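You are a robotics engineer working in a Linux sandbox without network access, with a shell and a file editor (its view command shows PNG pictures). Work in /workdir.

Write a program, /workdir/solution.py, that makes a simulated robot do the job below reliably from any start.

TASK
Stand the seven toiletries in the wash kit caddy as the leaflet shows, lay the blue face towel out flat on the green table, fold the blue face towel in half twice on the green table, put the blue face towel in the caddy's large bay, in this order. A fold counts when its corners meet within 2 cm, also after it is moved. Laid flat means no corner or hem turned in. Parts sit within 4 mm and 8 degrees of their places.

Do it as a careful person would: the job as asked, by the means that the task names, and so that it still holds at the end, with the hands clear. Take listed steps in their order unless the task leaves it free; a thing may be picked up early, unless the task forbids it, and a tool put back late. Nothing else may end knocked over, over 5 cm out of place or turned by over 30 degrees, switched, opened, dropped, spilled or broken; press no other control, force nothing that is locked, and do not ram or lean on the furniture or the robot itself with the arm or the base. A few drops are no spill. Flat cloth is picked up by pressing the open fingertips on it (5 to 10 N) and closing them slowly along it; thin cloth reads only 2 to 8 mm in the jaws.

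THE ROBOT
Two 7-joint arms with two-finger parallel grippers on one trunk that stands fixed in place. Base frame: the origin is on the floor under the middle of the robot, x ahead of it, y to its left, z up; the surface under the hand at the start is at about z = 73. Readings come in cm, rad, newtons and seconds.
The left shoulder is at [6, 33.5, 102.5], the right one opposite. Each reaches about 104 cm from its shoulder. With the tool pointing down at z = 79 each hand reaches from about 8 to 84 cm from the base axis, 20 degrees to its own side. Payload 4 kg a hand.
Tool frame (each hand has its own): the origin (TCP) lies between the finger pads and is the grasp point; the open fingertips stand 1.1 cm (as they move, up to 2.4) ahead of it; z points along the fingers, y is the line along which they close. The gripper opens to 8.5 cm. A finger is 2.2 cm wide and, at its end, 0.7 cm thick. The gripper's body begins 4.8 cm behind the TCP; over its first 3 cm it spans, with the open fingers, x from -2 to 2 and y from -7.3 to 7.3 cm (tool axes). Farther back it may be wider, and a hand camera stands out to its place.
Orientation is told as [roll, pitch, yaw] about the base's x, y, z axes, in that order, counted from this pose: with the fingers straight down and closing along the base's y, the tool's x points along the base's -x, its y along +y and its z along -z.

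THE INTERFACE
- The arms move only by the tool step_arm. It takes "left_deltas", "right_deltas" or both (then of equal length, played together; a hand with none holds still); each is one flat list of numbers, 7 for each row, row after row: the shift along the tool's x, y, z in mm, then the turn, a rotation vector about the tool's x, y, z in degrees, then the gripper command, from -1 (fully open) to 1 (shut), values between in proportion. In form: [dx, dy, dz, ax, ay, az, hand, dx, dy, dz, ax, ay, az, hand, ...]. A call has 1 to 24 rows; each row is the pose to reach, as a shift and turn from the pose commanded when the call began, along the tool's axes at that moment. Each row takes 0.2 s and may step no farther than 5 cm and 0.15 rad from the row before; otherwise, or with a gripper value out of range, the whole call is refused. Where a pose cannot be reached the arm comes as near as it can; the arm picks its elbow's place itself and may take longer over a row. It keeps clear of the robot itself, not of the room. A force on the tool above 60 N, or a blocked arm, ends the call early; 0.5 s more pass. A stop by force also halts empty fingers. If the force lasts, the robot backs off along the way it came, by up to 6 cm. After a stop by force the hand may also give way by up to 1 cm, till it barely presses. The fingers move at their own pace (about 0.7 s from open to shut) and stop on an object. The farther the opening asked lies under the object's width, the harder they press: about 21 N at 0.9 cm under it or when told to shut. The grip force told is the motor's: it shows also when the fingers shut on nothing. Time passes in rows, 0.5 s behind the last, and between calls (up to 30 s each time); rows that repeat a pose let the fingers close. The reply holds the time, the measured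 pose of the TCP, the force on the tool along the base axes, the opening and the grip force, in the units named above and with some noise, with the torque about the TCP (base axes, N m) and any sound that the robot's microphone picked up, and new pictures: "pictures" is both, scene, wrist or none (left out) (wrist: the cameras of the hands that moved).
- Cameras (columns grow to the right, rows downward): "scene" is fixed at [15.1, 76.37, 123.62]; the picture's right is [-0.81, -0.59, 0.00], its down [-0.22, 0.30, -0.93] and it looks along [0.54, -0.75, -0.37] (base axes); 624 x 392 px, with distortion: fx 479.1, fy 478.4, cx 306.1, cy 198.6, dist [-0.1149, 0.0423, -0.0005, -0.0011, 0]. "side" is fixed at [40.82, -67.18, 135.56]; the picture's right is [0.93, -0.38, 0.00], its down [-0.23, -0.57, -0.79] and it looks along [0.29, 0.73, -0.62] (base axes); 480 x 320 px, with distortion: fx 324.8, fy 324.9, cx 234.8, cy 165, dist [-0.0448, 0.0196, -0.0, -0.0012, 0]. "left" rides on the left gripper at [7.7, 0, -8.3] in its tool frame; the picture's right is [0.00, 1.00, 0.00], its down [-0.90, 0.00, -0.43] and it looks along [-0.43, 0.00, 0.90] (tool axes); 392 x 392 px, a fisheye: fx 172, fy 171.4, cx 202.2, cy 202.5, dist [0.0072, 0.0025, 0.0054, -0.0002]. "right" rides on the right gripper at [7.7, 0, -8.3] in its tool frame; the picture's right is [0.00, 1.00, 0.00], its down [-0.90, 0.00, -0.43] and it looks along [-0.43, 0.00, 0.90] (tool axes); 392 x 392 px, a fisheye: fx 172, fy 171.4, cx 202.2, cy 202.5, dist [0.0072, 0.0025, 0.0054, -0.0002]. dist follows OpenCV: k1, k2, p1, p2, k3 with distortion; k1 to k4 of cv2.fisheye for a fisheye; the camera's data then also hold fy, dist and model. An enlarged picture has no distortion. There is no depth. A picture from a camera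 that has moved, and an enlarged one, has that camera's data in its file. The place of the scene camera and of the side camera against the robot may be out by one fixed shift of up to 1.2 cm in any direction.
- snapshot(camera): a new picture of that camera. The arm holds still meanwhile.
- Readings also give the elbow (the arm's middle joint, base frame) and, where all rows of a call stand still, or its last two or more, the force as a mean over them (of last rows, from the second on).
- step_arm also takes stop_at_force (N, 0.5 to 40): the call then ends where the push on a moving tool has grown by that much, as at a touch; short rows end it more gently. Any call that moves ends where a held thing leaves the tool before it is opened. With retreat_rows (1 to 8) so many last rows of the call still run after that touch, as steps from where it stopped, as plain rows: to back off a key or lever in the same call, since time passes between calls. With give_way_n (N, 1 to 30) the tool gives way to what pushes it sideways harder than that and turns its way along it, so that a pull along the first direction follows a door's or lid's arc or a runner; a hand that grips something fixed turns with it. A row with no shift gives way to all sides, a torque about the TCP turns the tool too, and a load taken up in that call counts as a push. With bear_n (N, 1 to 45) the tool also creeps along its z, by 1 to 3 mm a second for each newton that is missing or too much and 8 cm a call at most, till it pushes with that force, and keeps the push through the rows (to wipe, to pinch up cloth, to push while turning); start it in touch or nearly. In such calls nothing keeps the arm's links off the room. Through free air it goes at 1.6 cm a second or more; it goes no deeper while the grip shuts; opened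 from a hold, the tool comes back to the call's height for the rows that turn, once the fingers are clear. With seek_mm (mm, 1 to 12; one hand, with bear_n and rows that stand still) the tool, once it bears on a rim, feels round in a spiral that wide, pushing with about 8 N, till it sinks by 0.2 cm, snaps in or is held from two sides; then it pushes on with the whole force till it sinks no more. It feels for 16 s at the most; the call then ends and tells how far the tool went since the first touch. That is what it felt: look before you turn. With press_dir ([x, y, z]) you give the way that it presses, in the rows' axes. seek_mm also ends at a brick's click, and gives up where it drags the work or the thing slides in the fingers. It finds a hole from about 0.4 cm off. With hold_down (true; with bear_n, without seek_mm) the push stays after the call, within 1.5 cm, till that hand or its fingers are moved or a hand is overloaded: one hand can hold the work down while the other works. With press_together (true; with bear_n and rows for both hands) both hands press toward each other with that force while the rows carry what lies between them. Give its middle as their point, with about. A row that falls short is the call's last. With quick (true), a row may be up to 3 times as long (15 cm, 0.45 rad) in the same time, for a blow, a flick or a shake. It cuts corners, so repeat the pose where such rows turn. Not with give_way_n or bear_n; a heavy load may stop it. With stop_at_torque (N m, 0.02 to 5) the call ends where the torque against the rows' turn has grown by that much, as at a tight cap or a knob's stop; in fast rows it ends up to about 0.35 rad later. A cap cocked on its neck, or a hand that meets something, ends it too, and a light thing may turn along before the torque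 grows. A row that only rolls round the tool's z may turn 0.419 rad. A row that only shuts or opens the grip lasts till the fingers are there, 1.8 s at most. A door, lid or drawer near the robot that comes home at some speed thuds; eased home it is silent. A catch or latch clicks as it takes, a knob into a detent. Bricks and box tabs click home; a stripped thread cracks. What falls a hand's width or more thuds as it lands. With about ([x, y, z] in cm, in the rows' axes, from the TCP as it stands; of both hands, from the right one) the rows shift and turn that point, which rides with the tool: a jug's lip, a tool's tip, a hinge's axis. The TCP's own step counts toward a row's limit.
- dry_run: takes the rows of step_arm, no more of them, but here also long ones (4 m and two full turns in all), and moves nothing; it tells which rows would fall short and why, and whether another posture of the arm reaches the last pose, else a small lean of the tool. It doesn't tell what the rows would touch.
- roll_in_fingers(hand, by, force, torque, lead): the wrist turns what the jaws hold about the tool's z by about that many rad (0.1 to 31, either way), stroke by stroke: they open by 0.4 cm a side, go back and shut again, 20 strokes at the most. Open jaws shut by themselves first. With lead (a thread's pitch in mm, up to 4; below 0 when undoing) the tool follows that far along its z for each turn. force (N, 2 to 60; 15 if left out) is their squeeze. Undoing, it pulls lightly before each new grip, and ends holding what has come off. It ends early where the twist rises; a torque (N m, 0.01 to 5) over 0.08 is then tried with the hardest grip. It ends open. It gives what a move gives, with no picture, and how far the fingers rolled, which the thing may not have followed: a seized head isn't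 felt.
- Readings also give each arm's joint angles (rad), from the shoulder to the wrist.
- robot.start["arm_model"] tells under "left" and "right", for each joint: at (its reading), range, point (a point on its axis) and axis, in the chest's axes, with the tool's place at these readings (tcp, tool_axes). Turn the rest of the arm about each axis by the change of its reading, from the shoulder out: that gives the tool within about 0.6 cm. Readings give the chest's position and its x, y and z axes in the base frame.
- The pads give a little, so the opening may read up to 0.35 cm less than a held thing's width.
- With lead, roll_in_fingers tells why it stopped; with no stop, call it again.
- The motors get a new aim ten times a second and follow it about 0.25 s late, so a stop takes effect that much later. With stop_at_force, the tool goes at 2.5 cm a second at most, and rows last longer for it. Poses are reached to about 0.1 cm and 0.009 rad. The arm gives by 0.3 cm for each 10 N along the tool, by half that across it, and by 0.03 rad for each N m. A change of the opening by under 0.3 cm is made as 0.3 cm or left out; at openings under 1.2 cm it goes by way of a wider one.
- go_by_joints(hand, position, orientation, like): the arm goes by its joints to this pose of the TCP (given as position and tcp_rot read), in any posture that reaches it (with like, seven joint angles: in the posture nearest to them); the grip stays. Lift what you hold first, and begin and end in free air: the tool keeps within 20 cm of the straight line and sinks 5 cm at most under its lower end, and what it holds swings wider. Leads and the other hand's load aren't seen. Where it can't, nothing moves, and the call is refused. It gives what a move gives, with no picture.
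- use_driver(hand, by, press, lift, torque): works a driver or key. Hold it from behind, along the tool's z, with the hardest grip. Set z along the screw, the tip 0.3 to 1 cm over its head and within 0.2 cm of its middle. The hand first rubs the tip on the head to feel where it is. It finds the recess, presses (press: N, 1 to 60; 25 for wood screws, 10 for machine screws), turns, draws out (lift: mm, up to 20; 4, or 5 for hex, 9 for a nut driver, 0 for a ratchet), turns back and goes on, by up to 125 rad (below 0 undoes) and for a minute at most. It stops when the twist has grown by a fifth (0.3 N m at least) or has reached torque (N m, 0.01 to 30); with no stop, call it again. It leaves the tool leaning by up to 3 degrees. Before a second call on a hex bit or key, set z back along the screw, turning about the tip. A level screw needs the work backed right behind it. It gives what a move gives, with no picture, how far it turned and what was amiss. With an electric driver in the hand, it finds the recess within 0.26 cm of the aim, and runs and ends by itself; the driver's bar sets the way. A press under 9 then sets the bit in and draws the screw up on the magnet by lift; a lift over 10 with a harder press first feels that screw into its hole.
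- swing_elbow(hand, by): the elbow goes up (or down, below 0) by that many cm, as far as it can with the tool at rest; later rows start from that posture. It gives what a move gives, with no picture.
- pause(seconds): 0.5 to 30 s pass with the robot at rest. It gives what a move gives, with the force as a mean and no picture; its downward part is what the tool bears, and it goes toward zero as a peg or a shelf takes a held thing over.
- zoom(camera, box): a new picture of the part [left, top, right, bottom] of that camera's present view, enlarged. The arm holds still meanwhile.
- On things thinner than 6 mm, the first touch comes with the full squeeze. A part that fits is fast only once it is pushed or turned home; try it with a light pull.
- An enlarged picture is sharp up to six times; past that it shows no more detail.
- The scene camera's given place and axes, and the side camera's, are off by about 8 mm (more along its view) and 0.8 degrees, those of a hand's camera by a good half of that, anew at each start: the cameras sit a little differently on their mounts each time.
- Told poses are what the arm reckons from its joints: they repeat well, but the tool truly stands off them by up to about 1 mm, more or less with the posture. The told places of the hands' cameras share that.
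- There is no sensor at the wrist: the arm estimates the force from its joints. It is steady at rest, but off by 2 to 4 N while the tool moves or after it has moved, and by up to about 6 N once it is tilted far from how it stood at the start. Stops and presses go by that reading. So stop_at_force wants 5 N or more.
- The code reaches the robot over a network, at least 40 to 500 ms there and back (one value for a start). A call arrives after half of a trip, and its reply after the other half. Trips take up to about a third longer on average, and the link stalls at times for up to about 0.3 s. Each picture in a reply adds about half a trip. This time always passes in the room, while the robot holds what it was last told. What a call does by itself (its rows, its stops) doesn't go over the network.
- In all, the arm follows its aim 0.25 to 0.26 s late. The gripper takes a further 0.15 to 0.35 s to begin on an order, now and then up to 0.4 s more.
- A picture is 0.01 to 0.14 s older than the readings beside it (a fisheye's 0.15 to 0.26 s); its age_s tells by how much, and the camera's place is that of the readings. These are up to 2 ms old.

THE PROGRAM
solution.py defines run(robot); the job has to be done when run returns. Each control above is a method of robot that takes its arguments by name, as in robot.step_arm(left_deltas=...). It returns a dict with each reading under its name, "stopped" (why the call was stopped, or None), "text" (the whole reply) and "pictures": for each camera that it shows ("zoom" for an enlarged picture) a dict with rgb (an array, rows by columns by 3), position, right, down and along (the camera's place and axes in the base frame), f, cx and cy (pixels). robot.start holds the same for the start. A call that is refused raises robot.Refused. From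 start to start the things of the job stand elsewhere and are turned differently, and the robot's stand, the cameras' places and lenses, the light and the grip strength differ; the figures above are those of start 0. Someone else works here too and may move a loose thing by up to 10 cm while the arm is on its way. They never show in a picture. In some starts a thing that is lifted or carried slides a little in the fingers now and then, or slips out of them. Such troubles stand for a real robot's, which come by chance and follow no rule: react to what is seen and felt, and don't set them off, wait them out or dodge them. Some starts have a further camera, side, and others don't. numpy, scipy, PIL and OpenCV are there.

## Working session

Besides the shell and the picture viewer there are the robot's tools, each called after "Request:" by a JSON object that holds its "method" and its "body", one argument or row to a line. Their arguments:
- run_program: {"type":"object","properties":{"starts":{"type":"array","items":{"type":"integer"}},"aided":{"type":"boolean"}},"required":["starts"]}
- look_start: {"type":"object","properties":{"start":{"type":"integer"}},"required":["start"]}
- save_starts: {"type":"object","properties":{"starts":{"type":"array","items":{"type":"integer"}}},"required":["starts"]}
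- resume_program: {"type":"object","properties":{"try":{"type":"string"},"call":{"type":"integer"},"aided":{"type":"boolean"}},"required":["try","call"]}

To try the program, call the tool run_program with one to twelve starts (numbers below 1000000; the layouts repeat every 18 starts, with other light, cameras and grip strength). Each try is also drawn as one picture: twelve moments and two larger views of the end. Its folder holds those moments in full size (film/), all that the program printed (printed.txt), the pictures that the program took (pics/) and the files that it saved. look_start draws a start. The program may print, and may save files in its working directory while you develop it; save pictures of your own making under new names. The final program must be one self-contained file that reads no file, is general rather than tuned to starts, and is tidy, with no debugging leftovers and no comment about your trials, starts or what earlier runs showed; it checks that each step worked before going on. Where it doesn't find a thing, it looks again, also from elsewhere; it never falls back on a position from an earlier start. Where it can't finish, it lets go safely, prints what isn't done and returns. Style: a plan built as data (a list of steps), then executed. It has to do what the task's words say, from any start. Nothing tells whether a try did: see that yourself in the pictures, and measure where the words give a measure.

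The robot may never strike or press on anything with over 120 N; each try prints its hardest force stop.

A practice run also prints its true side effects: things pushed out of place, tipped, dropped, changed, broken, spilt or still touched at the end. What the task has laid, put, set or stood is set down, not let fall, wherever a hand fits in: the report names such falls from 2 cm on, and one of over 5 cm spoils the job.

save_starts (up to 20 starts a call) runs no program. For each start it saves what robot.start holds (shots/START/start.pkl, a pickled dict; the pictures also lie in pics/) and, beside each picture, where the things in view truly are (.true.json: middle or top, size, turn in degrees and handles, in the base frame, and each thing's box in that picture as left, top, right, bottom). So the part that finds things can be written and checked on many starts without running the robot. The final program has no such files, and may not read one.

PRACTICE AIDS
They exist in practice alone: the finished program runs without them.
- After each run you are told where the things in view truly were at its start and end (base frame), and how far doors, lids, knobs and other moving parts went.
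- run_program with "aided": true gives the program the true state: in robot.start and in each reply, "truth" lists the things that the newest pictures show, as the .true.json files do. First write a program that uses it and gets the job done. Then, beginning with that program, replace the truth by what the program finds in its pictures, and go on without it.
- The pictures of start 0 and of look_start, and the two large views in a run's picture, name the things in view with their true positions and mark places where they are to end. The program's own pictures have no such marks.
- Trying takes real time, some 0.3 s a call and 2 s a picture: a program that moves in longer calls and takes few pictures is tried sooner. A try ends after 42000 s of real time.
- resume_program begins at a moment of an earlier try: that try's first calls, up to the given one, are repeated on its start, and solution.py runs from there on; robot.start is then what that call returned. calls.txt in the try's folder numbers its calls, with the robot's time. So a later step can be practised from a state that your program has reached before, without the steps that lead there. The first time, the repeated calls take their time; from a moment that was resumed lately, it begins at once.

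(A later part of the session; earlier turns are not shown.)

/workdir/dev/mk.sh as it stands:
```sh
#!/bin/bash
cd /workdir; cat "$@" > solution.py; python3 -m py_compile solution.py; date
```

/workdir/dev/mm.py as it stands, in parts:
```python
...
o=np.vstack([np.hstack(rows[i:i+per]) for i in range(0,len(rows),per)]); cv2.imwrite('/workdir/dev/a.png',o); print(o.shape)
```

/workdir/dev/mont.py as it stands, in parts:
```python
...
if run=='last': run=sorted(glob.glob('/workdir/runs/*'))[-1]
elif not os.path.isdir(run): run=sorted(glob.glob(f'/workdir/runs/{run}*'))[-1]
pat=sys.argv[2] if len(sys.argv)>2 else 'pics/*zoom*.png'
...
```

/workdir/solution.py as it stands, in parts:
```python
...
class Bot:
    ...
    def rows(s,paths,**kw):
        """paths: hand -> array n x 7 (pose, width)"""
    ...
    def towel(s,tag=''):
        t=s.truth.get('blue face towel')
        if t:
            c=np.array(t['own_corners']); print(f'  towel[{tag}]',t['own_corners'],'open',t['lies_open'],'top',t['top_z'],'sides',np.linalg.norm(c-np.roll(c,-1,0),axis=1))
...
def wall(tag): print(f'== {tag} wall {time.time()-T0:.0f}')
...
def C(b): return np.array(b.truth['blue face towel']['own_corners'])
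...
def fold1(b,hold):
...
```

View /workdir/dev/a.png

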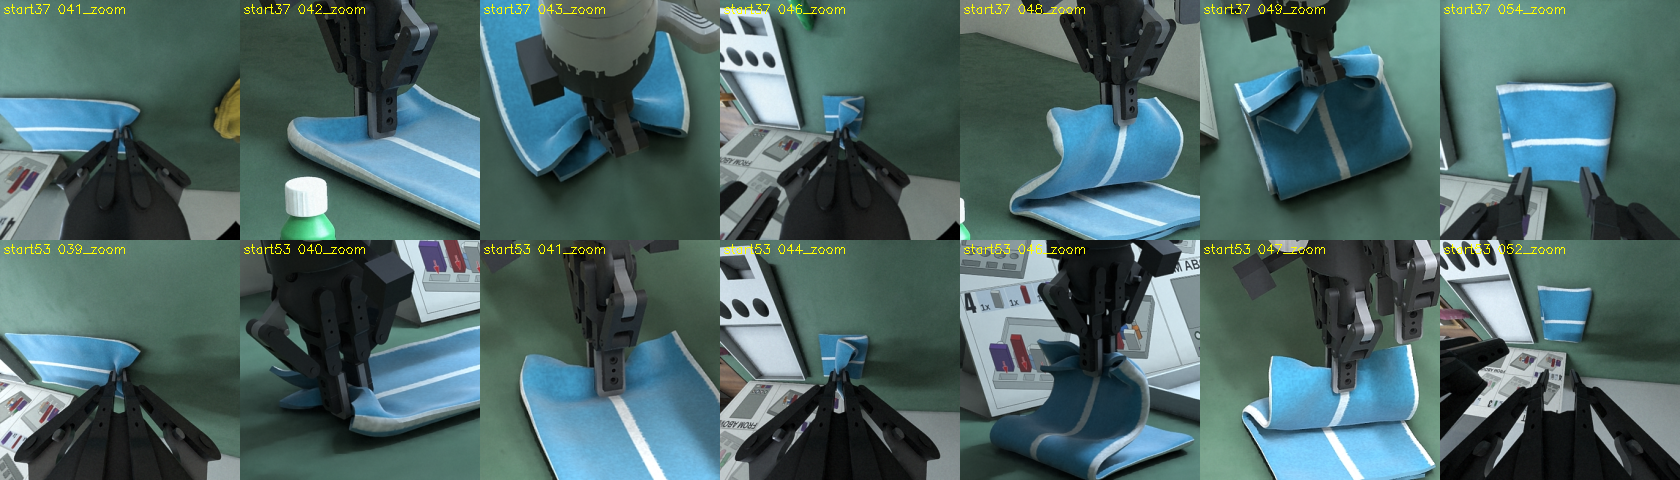

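```bash
cd /workdir
cat > dev/p1_core.py <<'E'
"""Stand seven toiletries in the wash kit caddy, then lay out, fold and stow the face towel.

Lengths are in cm and angles in rad, in the base frame. A pose is [x, y, z, lean x, lean y, yaw]:
the tool points down, is turned by yaw, and is then leaned by the rotation vector (lean x, lean y).
"""
import cv2
import numpy as np
from scipy.optimize import least_squares
from scipy.spatial.transform import Rotation

HANDS = ("left", "right")
SIDE = {"left": 1.0, "right": -1.0}
DOWN = np.diag([-1.0, 1.0, -1.0])
UP = np.array([0.0, 0.0, 1.0])
OPEN = 8.5
WRIST_BEHIND_TCP = 31.0
WRIST_REACH = 70.5
ROW_TURN = 0.13


class Trouble(Exception):
    """A step did not work."""


# ---------------------------------------------------------------- geometry

def unit(v):
    v = np.asarray(v, float)
    return v / (np.linalg.norm(v) + 1e-12)


def heading(angle):
    return np.array([np.cos(angle), np.sin(angle)])


def angle_of(v):
    return float(np.arctan2(v[1], v[0]))


def left_of(v):
    return np.array([-v[1], v[0]])


def wrapped(angle, period=2 * np.pi):
    return (angle + period / 2) % period - period / 2


def turned(vector):
    return Rotation.from_rotvec(vector).as_matrix()


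def make_pose(xy, z, yaw=0.0, lean=(0.0, 0.0)):
    return np.array([xy[0], xy[1], z, lean[0], lean[1], yaw], float)


def lean_toward(direction, angle):
    """The lean that swings the fingertips toward a level direction."""
    return -left_of(direction) * angle


def axes_of(pose):
    return turned([pose[3], pose[4], 0.0]) @ turned([0.0, 0.0, pose[5]]) @ DOWN


def pose_of(position, axes, near_yaw):
    back = -axes[:, 2]
    hinge = np.cross(UP, back)
    lean = unit(hinge) * np.arctan2(np.linalg.norm(hinge), back[2])
    flat = turned(-lean) @ axes @ DOWN
    yaw = near_yaw + wrapped(np.arctan2(flat[1, 0], flat[0, 0]) - near_yaw)
    return np.array([*position, lean[0], lean[1], yaw])


def shifted(pose, shift):
    pose = np.array(pose, float)
    pose[:len(shift)] += shift
    return pose


def raised(pose, by):
    return shifted(pose, [0.0, 0.0, by])


def tip_length(opening):
    """How far the fingertips stand ahead of the TCP."""
    return float(np.interp(opening, [0, 2, 4, 5, 6, 8.5], [2.42, 2.42, 2.27, 2.12, 1.9, 1.1]))


def tips_at(pose, opening=0.0):
    """The TCP pose that puts the fingertips where the given pose is."""
    return shifted(pose, -axes_of(pose)[:, 2] * tip_length(opening))


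def tips_of(pose, opening=0.0):
    return shifted(pose, axes_of(pose)[:, 2] * tip_length(opening))


# ---------------------------------------------------------------- cameras

class View:
    """One picture with its camera; `error` is the mount's shift and turn in camera axes."""

    def __init__(self, picture, error=np.zeros(6)):
        self.picture = picture
        self.rgb = picture.get("rgb")
        axes = np.column_stack([picture["right"], picture["down"], picture["along"]])
        self.place = np.asarray(picture["position"], float) + axes @ error[:3]
        self.axes = axes @ turned(error[3:])
        self.focal = np.array([picture["f"], picture.get("fy", picture["f"])])
        self.middle = np.array([picture["cx"], picture["cy"]])

    def project(self, points):
        local = (np.asarray(points, float) - self.place) @ self.axes
        model, k = self.picture.get("model"), self.picture.get("dist")
        if model == "fisheye":
            radius = np.hypot(local[..., 0], local[..., 1]) + 1e-9
            angle = np.arctan2(radius, local[..., 2])
            scale = angle * np.polyval([k[3], k[2], k[1], k[0], 1.0], angle ** 2) / radius
        else:
            scale = 1.0 / np.maximum(local[..., 2], 1e-3)
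            if model == "radial":
                square = np.minimum((local[..., :2] ** 2).sum(-1) * scale ** 2, 2.0)
                scale = scale * (1 + k[0] * square + k[1] * square ** 2)
        return local[..., :2] * scale[..., None] * self.focal + self.middle

    def shows(self, pixels, margin=1.0):
        size = np.array(self.rgb.shape[1::-1])
        return ((pixels >= margin) & (pixels <= size - 1 - margin)).all(-1)

    def sample(self, pixels, image=None):
        """Interpolated values of the picture, or of an image made from it."""
        image = self.rgb if image is None else image
        flat = np.clip(pixels, -9, 9999).astype(np.float32).reshape(-1, 2)
        count = len(flat)
        flat = np.resize(flat, (-(-count // 512), 512, 2))
        values = cv2.remap(image.astype(np.float32), flat, None, cv2.INTER_LINEAR,
                           borderMode=cv2.BORDER_REPLICATE)
        return values.reshape(-1, *image.shape[2:])[:count].reshape(pixels.shape[:-1] + image.shape[2:])


# ---------------------------------------------------------------- the robot

class Arm:
    """The kinematic model of one arm, and what is known of its state."""

    def __init__(self, hand, start):
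        model = start["arm_model"][hand]
        chest, origin = np.array(start["chest axes"]).T, np.array(start["chest position"])
        self.hand, self.side = hand, SIDE[hand]
        self.home = np.array(model["at"])
        self.limits = np.array(model["range"])
        self.points = np.array(model["point"]) @ chest.T + origin
        self.hinges = np.array(model["axis"]) @ chest.T
        self.tcp = chest @ model["tcp"] + origin
        self.tool = chest @ np.array(model["tool_axes"]).T
        self.shoulder = self.points[1]
        self.pose = np.zeros(6)
        self.read(start)
        self.asked = self.opening if self.opening > 8.0 else 0.0

    def read(self, reply):
        name = self.hand + "_"
        self.joints = np.array(reply[name + "joint angles"])
        self.opening = reply[name + "grip_width"]
        self.force = np.array(reply[name + "contact_force"])
        self.axes = Rotation.from_euler("xyz", reply[name + "tcp_rot"]).as_matrix() @ DOWN
        position = reply[name + "position"]
        self.pose = pose_of(position, self.axes,
                            self.bearing(position) + self.side * (np.pi - self.joints[6]))

    def bearing(self, place):
        return angle_of(np.asarray(place[:2]) - self.shoulder[:2])

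    def last_joint(self, pose):
        """About where the wrist's last joint stands at a pose."""
        return np.pi - self.side * (pose[5] - self.bearing(pose))

    def unwound(self, pose, near=None, slack=0.3):
        """The same pose with the full turn of yaw that the wrist can take."""
        near = self.pose[5] if near is None else near
        options = [shifted(pose, [0, 0, 0, 0, 0, 2 * np.pi * k]) for k in range(-3, 4)]
        return min((p for p in options if abs(self.last_joint(p)) <= np.pi + slack),
                   key=lambda p: abs(p[5] - near))

    def in_reach(self, pose, level=False):
        """The pose, leaned as little as the reach needs; level keeps both fingertips equally high."""
        direction = heading(self.bearing(pose))
        if level:
            direction = heading(pose[5]) * np.sign(heading(pose[5]) @ direction)
        for angle in np.arange(0.0, 0.8, 0.02):
            leaned = shifted(pose, [0, 0, 0, *lean_toward(direction, angle)])
            wrist = leaned[:3] - WRIST_BEHIND_TCP * axes_of(leaned)[:, 2]
            if np.linalg.norm(wrist - self.shoulder) <= WRIST_REACH:
                break
        return leaned

    def forward(self, joints):
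        """The joints' places, the TCP and the tool's axes at the given joint angles."""
        axes, origin, places = np.eye(3), np.zeros(3), []
        turns = Rotation.from_rotvec(self.hinges * (joints - self.home)[:, None]).as_matrix()
        for turn, point in zip(turns, self.points):
            places.append(axes @ point + origin)
            origin = origin + axes @ (point - turn @ point)
            axes = axes @ turn
        return np.array(places), axes @ self.tcp + origin, axes @ self.tool

    def posture(self, pose):
        """Joint angles for a pose, with the elbow high and a little outward."""
        axes, bearing = axes_of(pose), self.bearing(pose)
        outward = np.append(left_of(heading(bearing)) * self.side, 0.0)

        def misfit(joints):
            places, tcp, tool = self.forward(joints)
            return np.r_[tcp - pose[:3], 30 * Rotation.from_matrix(tool.T @ axes).as_rotvec(),
                         0.01 * ((places[3] - self.shoulder) @ outward - 4.0),
                         0.5 * max(0.0, abs(joints[6]) - 2.5)]

        guess = np.array([-self.side * bearing, 0.7, 0.0, 1.3, 0.0, 1.1,
                          np.clip(self.last_joint(pose), -2.6, 2.6)])
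        low, high = self.limits[:, 0] + 0.05, self.limits[:, 1] - 0.05
        return least_squares(misfit, np.clip(guess, low, high), bounds=(low, high), max_nfev=40).x


class Body:
    """Moves the arms and takes pictures."""

    def __init__(self, robot):
        self.robot = robot
        self.arms = {hand: Arm(hand, robot.start) for hand in HANDS}
        self.camera_error = {hand: np.zeros(6) for hand in HANDS}
        self.lens, self.mount = {}, {}
        for hand, arm in self.arms.items():
            picture = robot.start["pictures"][hand]
            view = View(picture)
            self.lens[hand] = picture
            self.mount[hand] = (arm.axes.T @ (view.place - arm.pose[:3]), arm.axes.T @ view.axes)

    def read(self, reply):
        for arm in self.arms.values():
            arm.read(reply)
        return reply

    def play(self, rows, **options):
        """Plays rows (pose and opening) for one or both hands; returns why it stopped, or None."""
        count, done = len(next(iter(rows.values()))), 0
        while done < count:
            take = min(24, count - done)
            while take > 1 and any(abs(path[done + take - 1][5] - self.arms[hand].pose[5]) > 2.8
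                                   for hand, path in rows.items()):
                take -= 1
            deltas = {}
            for hand, path in rows.items():
                arm, numbers = self.arms[hand], []
                for row in path[done:done + take]:
                    numbers += [*(10 * arm.axes.T @ (row[:3] - arm.pose[:3])),
                                *Rotation.from_matrix(arm.axes.T @ axes_of(row)).as_rotvec(degrees=True),
                                np.clip(1 - 2 * row[6] / OPEN, -1, 1)]
                deltas[hand + "_deltas"] = [float(number) for number in numbers]
            try:
                stopped = self.read(self.robot.step_arm(**deltas, **options))["stopped"]
            except self.robot.Refused as refusal:
                return f"refused: {refusal}"
            done += take
            for hand, path in rows.items():
                self.arms[hand].asked = path[done - 1][6]
            if stopped:
                return stopped
        return None

    def follow(self, legs, opening=None, step=4.0, rows=1, **options):
        """Straight legs through each hand's poses, at most `step` a row and at least `rows` a leg."""
        legs = {hand: np.atleast_2d(poses) for hand, poses in legs.items()}
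        here = {hand: np.append(self.arms[hand].pose, self.arms[hand].asked) for hand in legs}
        paths = {hand: [] for hand in legs}
        for index in range(len(next(iter(legs.values())))):
            there = {hand: np.append(poses[index], here[hand][6] if opening is None else opening)
                     for hand, poses in legs.items()}
            ways = [there[hand] - here[hand] for hand in legs]
            count = int(np.ceil(max(rows, *(np.linalg.norm(way[:3]) / step for way in ways),
                                    *(np.linalg.norm(way[3:6]) / ROW_TURN for way in ways))))
            for hand in legs:
                paths[hand] += list(np.linspace(here[hand], there[hand], count + 1)[1:])
            here = there
        return self.play(paths, **options)

    def miss(self, hand, pose):
        """How far a hand is from a pose, with a turn counted at a hand's length."""
        arm = self.arms[hand]
        turn = Rotation.from_matrix(arm.axes.T @ axes_of(pose)).magnitude()
        return float(np.linalg.norm(arm.pose[:3] - pose[:3]) + 10 * turn)

    def move(self, legs, opening=None, step=4.0, rows=1, within=1.0):
        """Like follow, but the hands have to arrive."""
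        stopped = self.follow(legs, opening, step, rows)
        ends = {hand: np.atleast_2d(poses)[-1] for hand, poses in legs.items()}
        if not stopped and max(self.miss(hand, end) for hand, end in ends.items()) > within:
            stopped = self.follow(ends, opening, step=min(step, 2.0))
        if stopped or max(self.miss(hand, end) for hand, end in ends.items()) > within:
            raise Trouble(stopped or "a hand did not reach its place")

    def grip(self, hands, opening, rows=1):
        return self.follow({hand: self.arms[hand].pose for hand in hands}, opening, rows=rows)

    def swing(self, hand, pose):
        """Goes by the joints, through free air, and ends in a roomy posture."""
        arm = self.arms[hand]
        orientation = Rotation.from_matrix(axes_of(pose) @ DOWN).as_euler("xyz")
        try:
            self.read(self.robot.go_by_joints(
                hand=hand, position=[float(v) for v in pose[:3]],
                orientation=[float(v) for v in orientation], like=[float(v) for v in arm.posture(pose)]))
        except self.robot.Refused:
            pass
        if self.miss(hand, pose) > 0.5 or abs(arm.pose[5] - pose[5]) > 1.0:
            self.move({hand: pose})

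    def camera(self, hand, pose=None):
        """The hand's camera, at the present or another pose, without a picture."""
        pose = self.arms[hand].pose if pose is None else pose
        offset, axes = self.mount[hand]
        right, down, along = (axes_of(pose) @ axes).T
        return View(dict(self.lens[hand], position=pose[:3] + axes_of(pose) @ offset,
                         right=right, down=down, along=along), self.camera_error[hand])

    def camera_over(self, hand, place, yaw, lean=(0.0, 0.0)):
        """The pose that puts the hand's camera at a place."""
        pose = make_pose(place, place[2], yaw, lean)
        return shifted(pose, -axes_of(pose) @ self.mount[hand][0])

    def look(self, hand, points):
        """An enlarged picture from the hand's camera that holds the given points."""
        camera = self.camera(hand)
        pixels = camera.project(np.reshape(points, (-1, 3)))
        size = np.array(camera.rgb.shape[1::-1])
        low, high = np.clip(pixels.min(0), 30, size - 70), np.clip(pixels.max(0), 70, size - 30)
        middle, half = (low + high) / 2, np.maximum((high - low) / 2, 20)
        box = np.r_[np.maximum(middle - half, 0), np.minimum(middle + half, size)]
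        reply = self.robot.zoom(camera=hand, box=[int(round(v)) for v in box])
        return View(reply["pictures"]["zoom"], self.camera_error[hand])


def block(middle, half):
    """The eight corners of an upright box."""
    signs = np.array([[x, y, z] for x in (-1, 1) for y in (-1, 1) for z in (-1, 1)])
    return np.asarray(middle, float) + signs * np.asarray(half, float)
E
cat > dev/dbg.py <<'E'


# ================= development wrapper =================
import builtins as _b, pickle as _pk, time as _tm, traceback as _tb, sys as _sys, os as _os
np.set_printoptions(precision=2, suppress=True, linewidth=220)
_LOG = open('log.txt', 'w'); TRUTH = {}; _PICS = []; _T0 = _tm.time(); _ST = {'t': 0, 'n': 0}
def log(*a): _b.print(*a, file=_LOG, flush=True)
def _stack():
    return '<'.join(f.name for f in _tb.extract_stack()[::-1] if f.filename.endswith('solution.py') and f.name not in ('_stack','call','play','follow','move','run','_run','_wrapped','<lambda>'))[:60]
class _Proxy:
    def __init__(s, r):
        s._r = r; s.Refused = r.Refused; s.start = dict(r.start); s._note(r.start, 'start')
        if 'arm_model' not in s.start: log('no arm model in start')
    def _note(s, r, name):
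        for t in r.get('truth') or []: TRUTH[t['name']] = t
        if 't' in r: _ST['t'] = r['t']
        if 'left_position' in r: _ST['read'] = {k: v for k, v in r.items() if k.startswith(('left_', 'right_'))}
        for c, p in (r.get('pictures') or {}).items():
            q = dict(p); q['rgb'] = cv2.imencode('.png', p['rgb'][..., ::-1])[1].tobytes()
            with open('pics.pkl', 'ab') as f: _pk.dump(dict(n=_ST['n'], t=_ST['t'], cam=_ST.get('cam', c) if c == 'zoom' else c, kind=c, by=_stack(), pic=q, truth=dict(TRUTH), read=_ST.get('read'), err={k: v.copy() for k, v in _ST.get('err', {}).items()}), f)
    def __getattr__(s, name):
        def call(**k):
            _ST['n'] += 1; _ST['cam'] = k.get('camera')
            try: r = getattr(s._r, name)(**k)
            except s._r.Refused as e:
                _ST['n'] -= 1; log(f'  REFUSED {name} {_stack()}: {e}'); raise
            s._note(r, name); o = ''
            hs = [h for h in HANDS if h + '_deltas' in k or k.get('hand') == h]
            for h in hs:
                if h + '_position' in r: o += f" {h[0].upper()}{np.array(r[h+'_position'])}{np.degrees(r[h+'_tcp_rot']).round().astype(int)} F{np.round(r[h+'_contact_force']).astype(int)} w{r[h+'_grip_width']} g{r[h+'_grip_force']:.0f} q{np.round(r[h+'_joint angles'],1)}"
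            log(f"#{_ST['n']} {_ST['t']:.0f}s {name[:4]} {_stack()}{o}" + (f" STOP {r['stopped'][:90]}" if r.get('stopped') else '') + ''.join(f' SOUND {v}' for kk, v in r.items() if 'sound' in kk or 'heard' in kk))
            return r
        return call
_init = Body.__init__
def _binit(s, r): _init(s, r); _ST['err'] = s.camera_error
Body.__init__ = _binit
def print(*a): log('PRINT', *a); _b.print(*a)
_run = run
def run(robot):
    try: _run(_Proxy(robot))
    except Exception: log(_tb.format_exc()); _b.print(_tb.format_exc()[-300:])
    log('wall', round(_tm.time() - _T0), 'sim', _ST['t'], 'cpu', round(_tm.process_time()))
E
cat > dev/e4.py <<'E'
def run(robot):
    b=Body(robot); R=b.arms['right']; L=b.arms['left']
    b.swing('left',L.unwound(make_pose([35,52],103,0.9)))
    b.swing('right',R.unwound(b.camera_over('right',[48,-25,116],-0.7),near=0))
    b.look('right',block([52,-25,75],[26,26,0]))
    c=TRUTH['wash kit caddy']; C=np.array(c['centre']); a=np.radians(c['yaw']+90); f=heading(a); H=np.r_[C[:2]-f*9,75.4]
    for dx,dy,z,yaw,ln in((0,0,100,-.6,0),(0,0,100,-1.6,0),(0,0,112,-3.1,0),(0,0,99,-4.3,0),(-12,0,101,-.5,.4),(2,-14,101,-4.7,.4)):
        b.swing('right',R.unwound(b.camera_over('right',[H[0]+dx,H[1]+dy,z],yaw,lean_toward(heading(yaw),ln)),near=yaw))
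        b.look('right',block(H,[7,11,0]))
        if z>110: b.look('right',block([C[0],C[1],75],[16,12,0]))
    for dx,dy,yaw in((-8,-14,-1.57),(-14,0,-1.57),(-14,22,-1.57)):
        b.swing('right',R.unwound(b.camera_over('right',[H[0]+dx+8,H[1]+dy,114],yaw),near=yaw))
        b.look('right',block([H[0]+dx+8,H[1]+dy,75],[22,22,0]))
    names=[n for n in sorted(TRUTH) if 'bottle' in n or 'box' in n]
    for n in names:
        p=np.array(TRUTH[n]['centre'])
        b.move({'right':R.in_reach(b.camera_over('right',[p[0],p[1],98],-1.57))})
        b.look('right',block(p+[0,0,2],[3.5,3.5,3]))
        b.move({'right':R.in_reach(make_pose(p[:2]+[0,-3],88,-1.57))})
        b.look('right',block(p,[2.5,2.5,6]))
    T=np.array(TRUTH['blue face towel']['centre'])
    b.swing('right',R.in_reach(R.unwound(b.camera_over('right',[T[0],T[1],110],-.5),near=0)))
    b.look('right',block(T,[17,17,0]))
    # the gripper from the side
    b.swing('right',R.unwound(make_pose([45,-12],100,0),near=0))
    b.swing('left',L.unwound(make_pose([40,14],104,1.57*-1+.0,lean_toward([0,-1],1.0)),near=4.7))
    b.move({'right':make_pose([45,-12],100,-1.57)})
    for w in(8.5,4.5,2.5):
        b.grip(['right'],w); b.look('left',block([45,-12,106],[9,0,11]))
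    b.move({'right':make_pose([45,-12],100,-3.14)}); b.look('left',block([45,-12,108],[13,0,13]))
E
cat > dev/pk.py <<'E'
import pickle,glob,cv2,numpy as np
np.set_printoptions(precision=2,suppress=True,linewidth=200)
def load(run):
    out=[]
    with open(glob.glob(f'/workdir/runs/{run}')[0]+'/pics.pkl','rb') as f:
        while True:
            try: d=pickle.load(f)
            except EOFError: break
            d['pic']['rgb']=cv2.imdecode(np.frombuffer(d['pic']['rgb'],np.uint8),1)[...,::-1].copy(); out.append(d)
    return out
def tile(ims,cols,W=None,path='/workdir/dev/a.png'):
    ims=[np.clip(i,0,255).astype(np.uint8) for i in ims]; ims=[i if i.ndim==3 else np.dstack([i]*3) for i in ims]
    if W: ims=[cv2.resize(i,(W,int(i.shape[0]*W/i.shape[1])),interpolation=cv2.INTER_AREA) for i in ims]
    H=max(i.shape[0] for i in ims); W=max(i.shape[1] for i in ims); o=np.zeros((-(-len(ims)//cols)*H,cols*W,3),np.uint8)
    for k,i in enumerate(ims): o[k//cols*H:k//cols*H+i.shape[0],k%cols*W:k%cols*W+i.shape[1]]=i
    cv2.imwrite(path,o[...,::-1])
def label(im,t):
    im=np.ascontiguousarray(np.clip(im,0,255).astype(np.uint8)); cv2.putText(im,str(t),(3,14),0,.5,(255,255,0),1); return im
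E
dev/mk.sh dev/p1_core.py dev/e4.py dev/dbg.py; python3 - <<'E'
import sys,pickle,time; sys.path.insert(0,'/workdir/dev')
from p1_core import *
np.set_printoptions(precision=2,suppress=True)
st=pickle.load(open('/workdir/shots/1/start.pkl','rb'))
for h in HANDS:
    a=Arm(h,st); print(h,a.pose,a.forward(a.joints)[1])
    for p in([50,-10,80,0,0,0],[50,-10,80,0,0,-4.7],[35,52,103,0,0,.9],[60,20,80,0,0,4.7]):
        if (h=='left')!=(p[1]>0): continue
        t=time.time(); q=a.posture(np.array(p,float)); f=a.forward(q); print(p,q,f[1],f[0][3],round(time.time()-t,2))
E
```

```text
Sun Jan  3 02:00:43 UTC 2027
left [ 51.85  16.16 102.12   0.    -0.    -0.  ] [ 51.85  16.18 102.13]
[35, 52, 103, 0, 0, 0.9] [-1.47  0.26 -1.1   1.76  0.25  1.27  2.55] [ 35.  52. 103.] [  6.19  43.49 143.24] 0.05
[60, 20, 80, 0, 0, 4.7] [ 0.12  0.85 -0.21  1.41  0.2   0.9  -1.94] [60. 20. 80.] [ 37.31  29.8  130.4 ] 0.06
right [ 51.14 -37.06 106.91   0.    -0.    -6.28] [ 51.11 -37.04 106.88]
[50, -10, 80, 0, 0, 0] [ 0.35  0.75 -0.2   1.65  0.2   0.77  2.5 ] [ 50. -10.  80.] [ 32.89 -23.72 133.47] 0.04
[50, -10, 80, 0, 0, -4.7] [ 0.35  0.75 -0.2   1.65  0.2   0.77 -2.2 ] [ 50. -10.  80.] [ 32.88 -23.72 133.47] 0.05
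```

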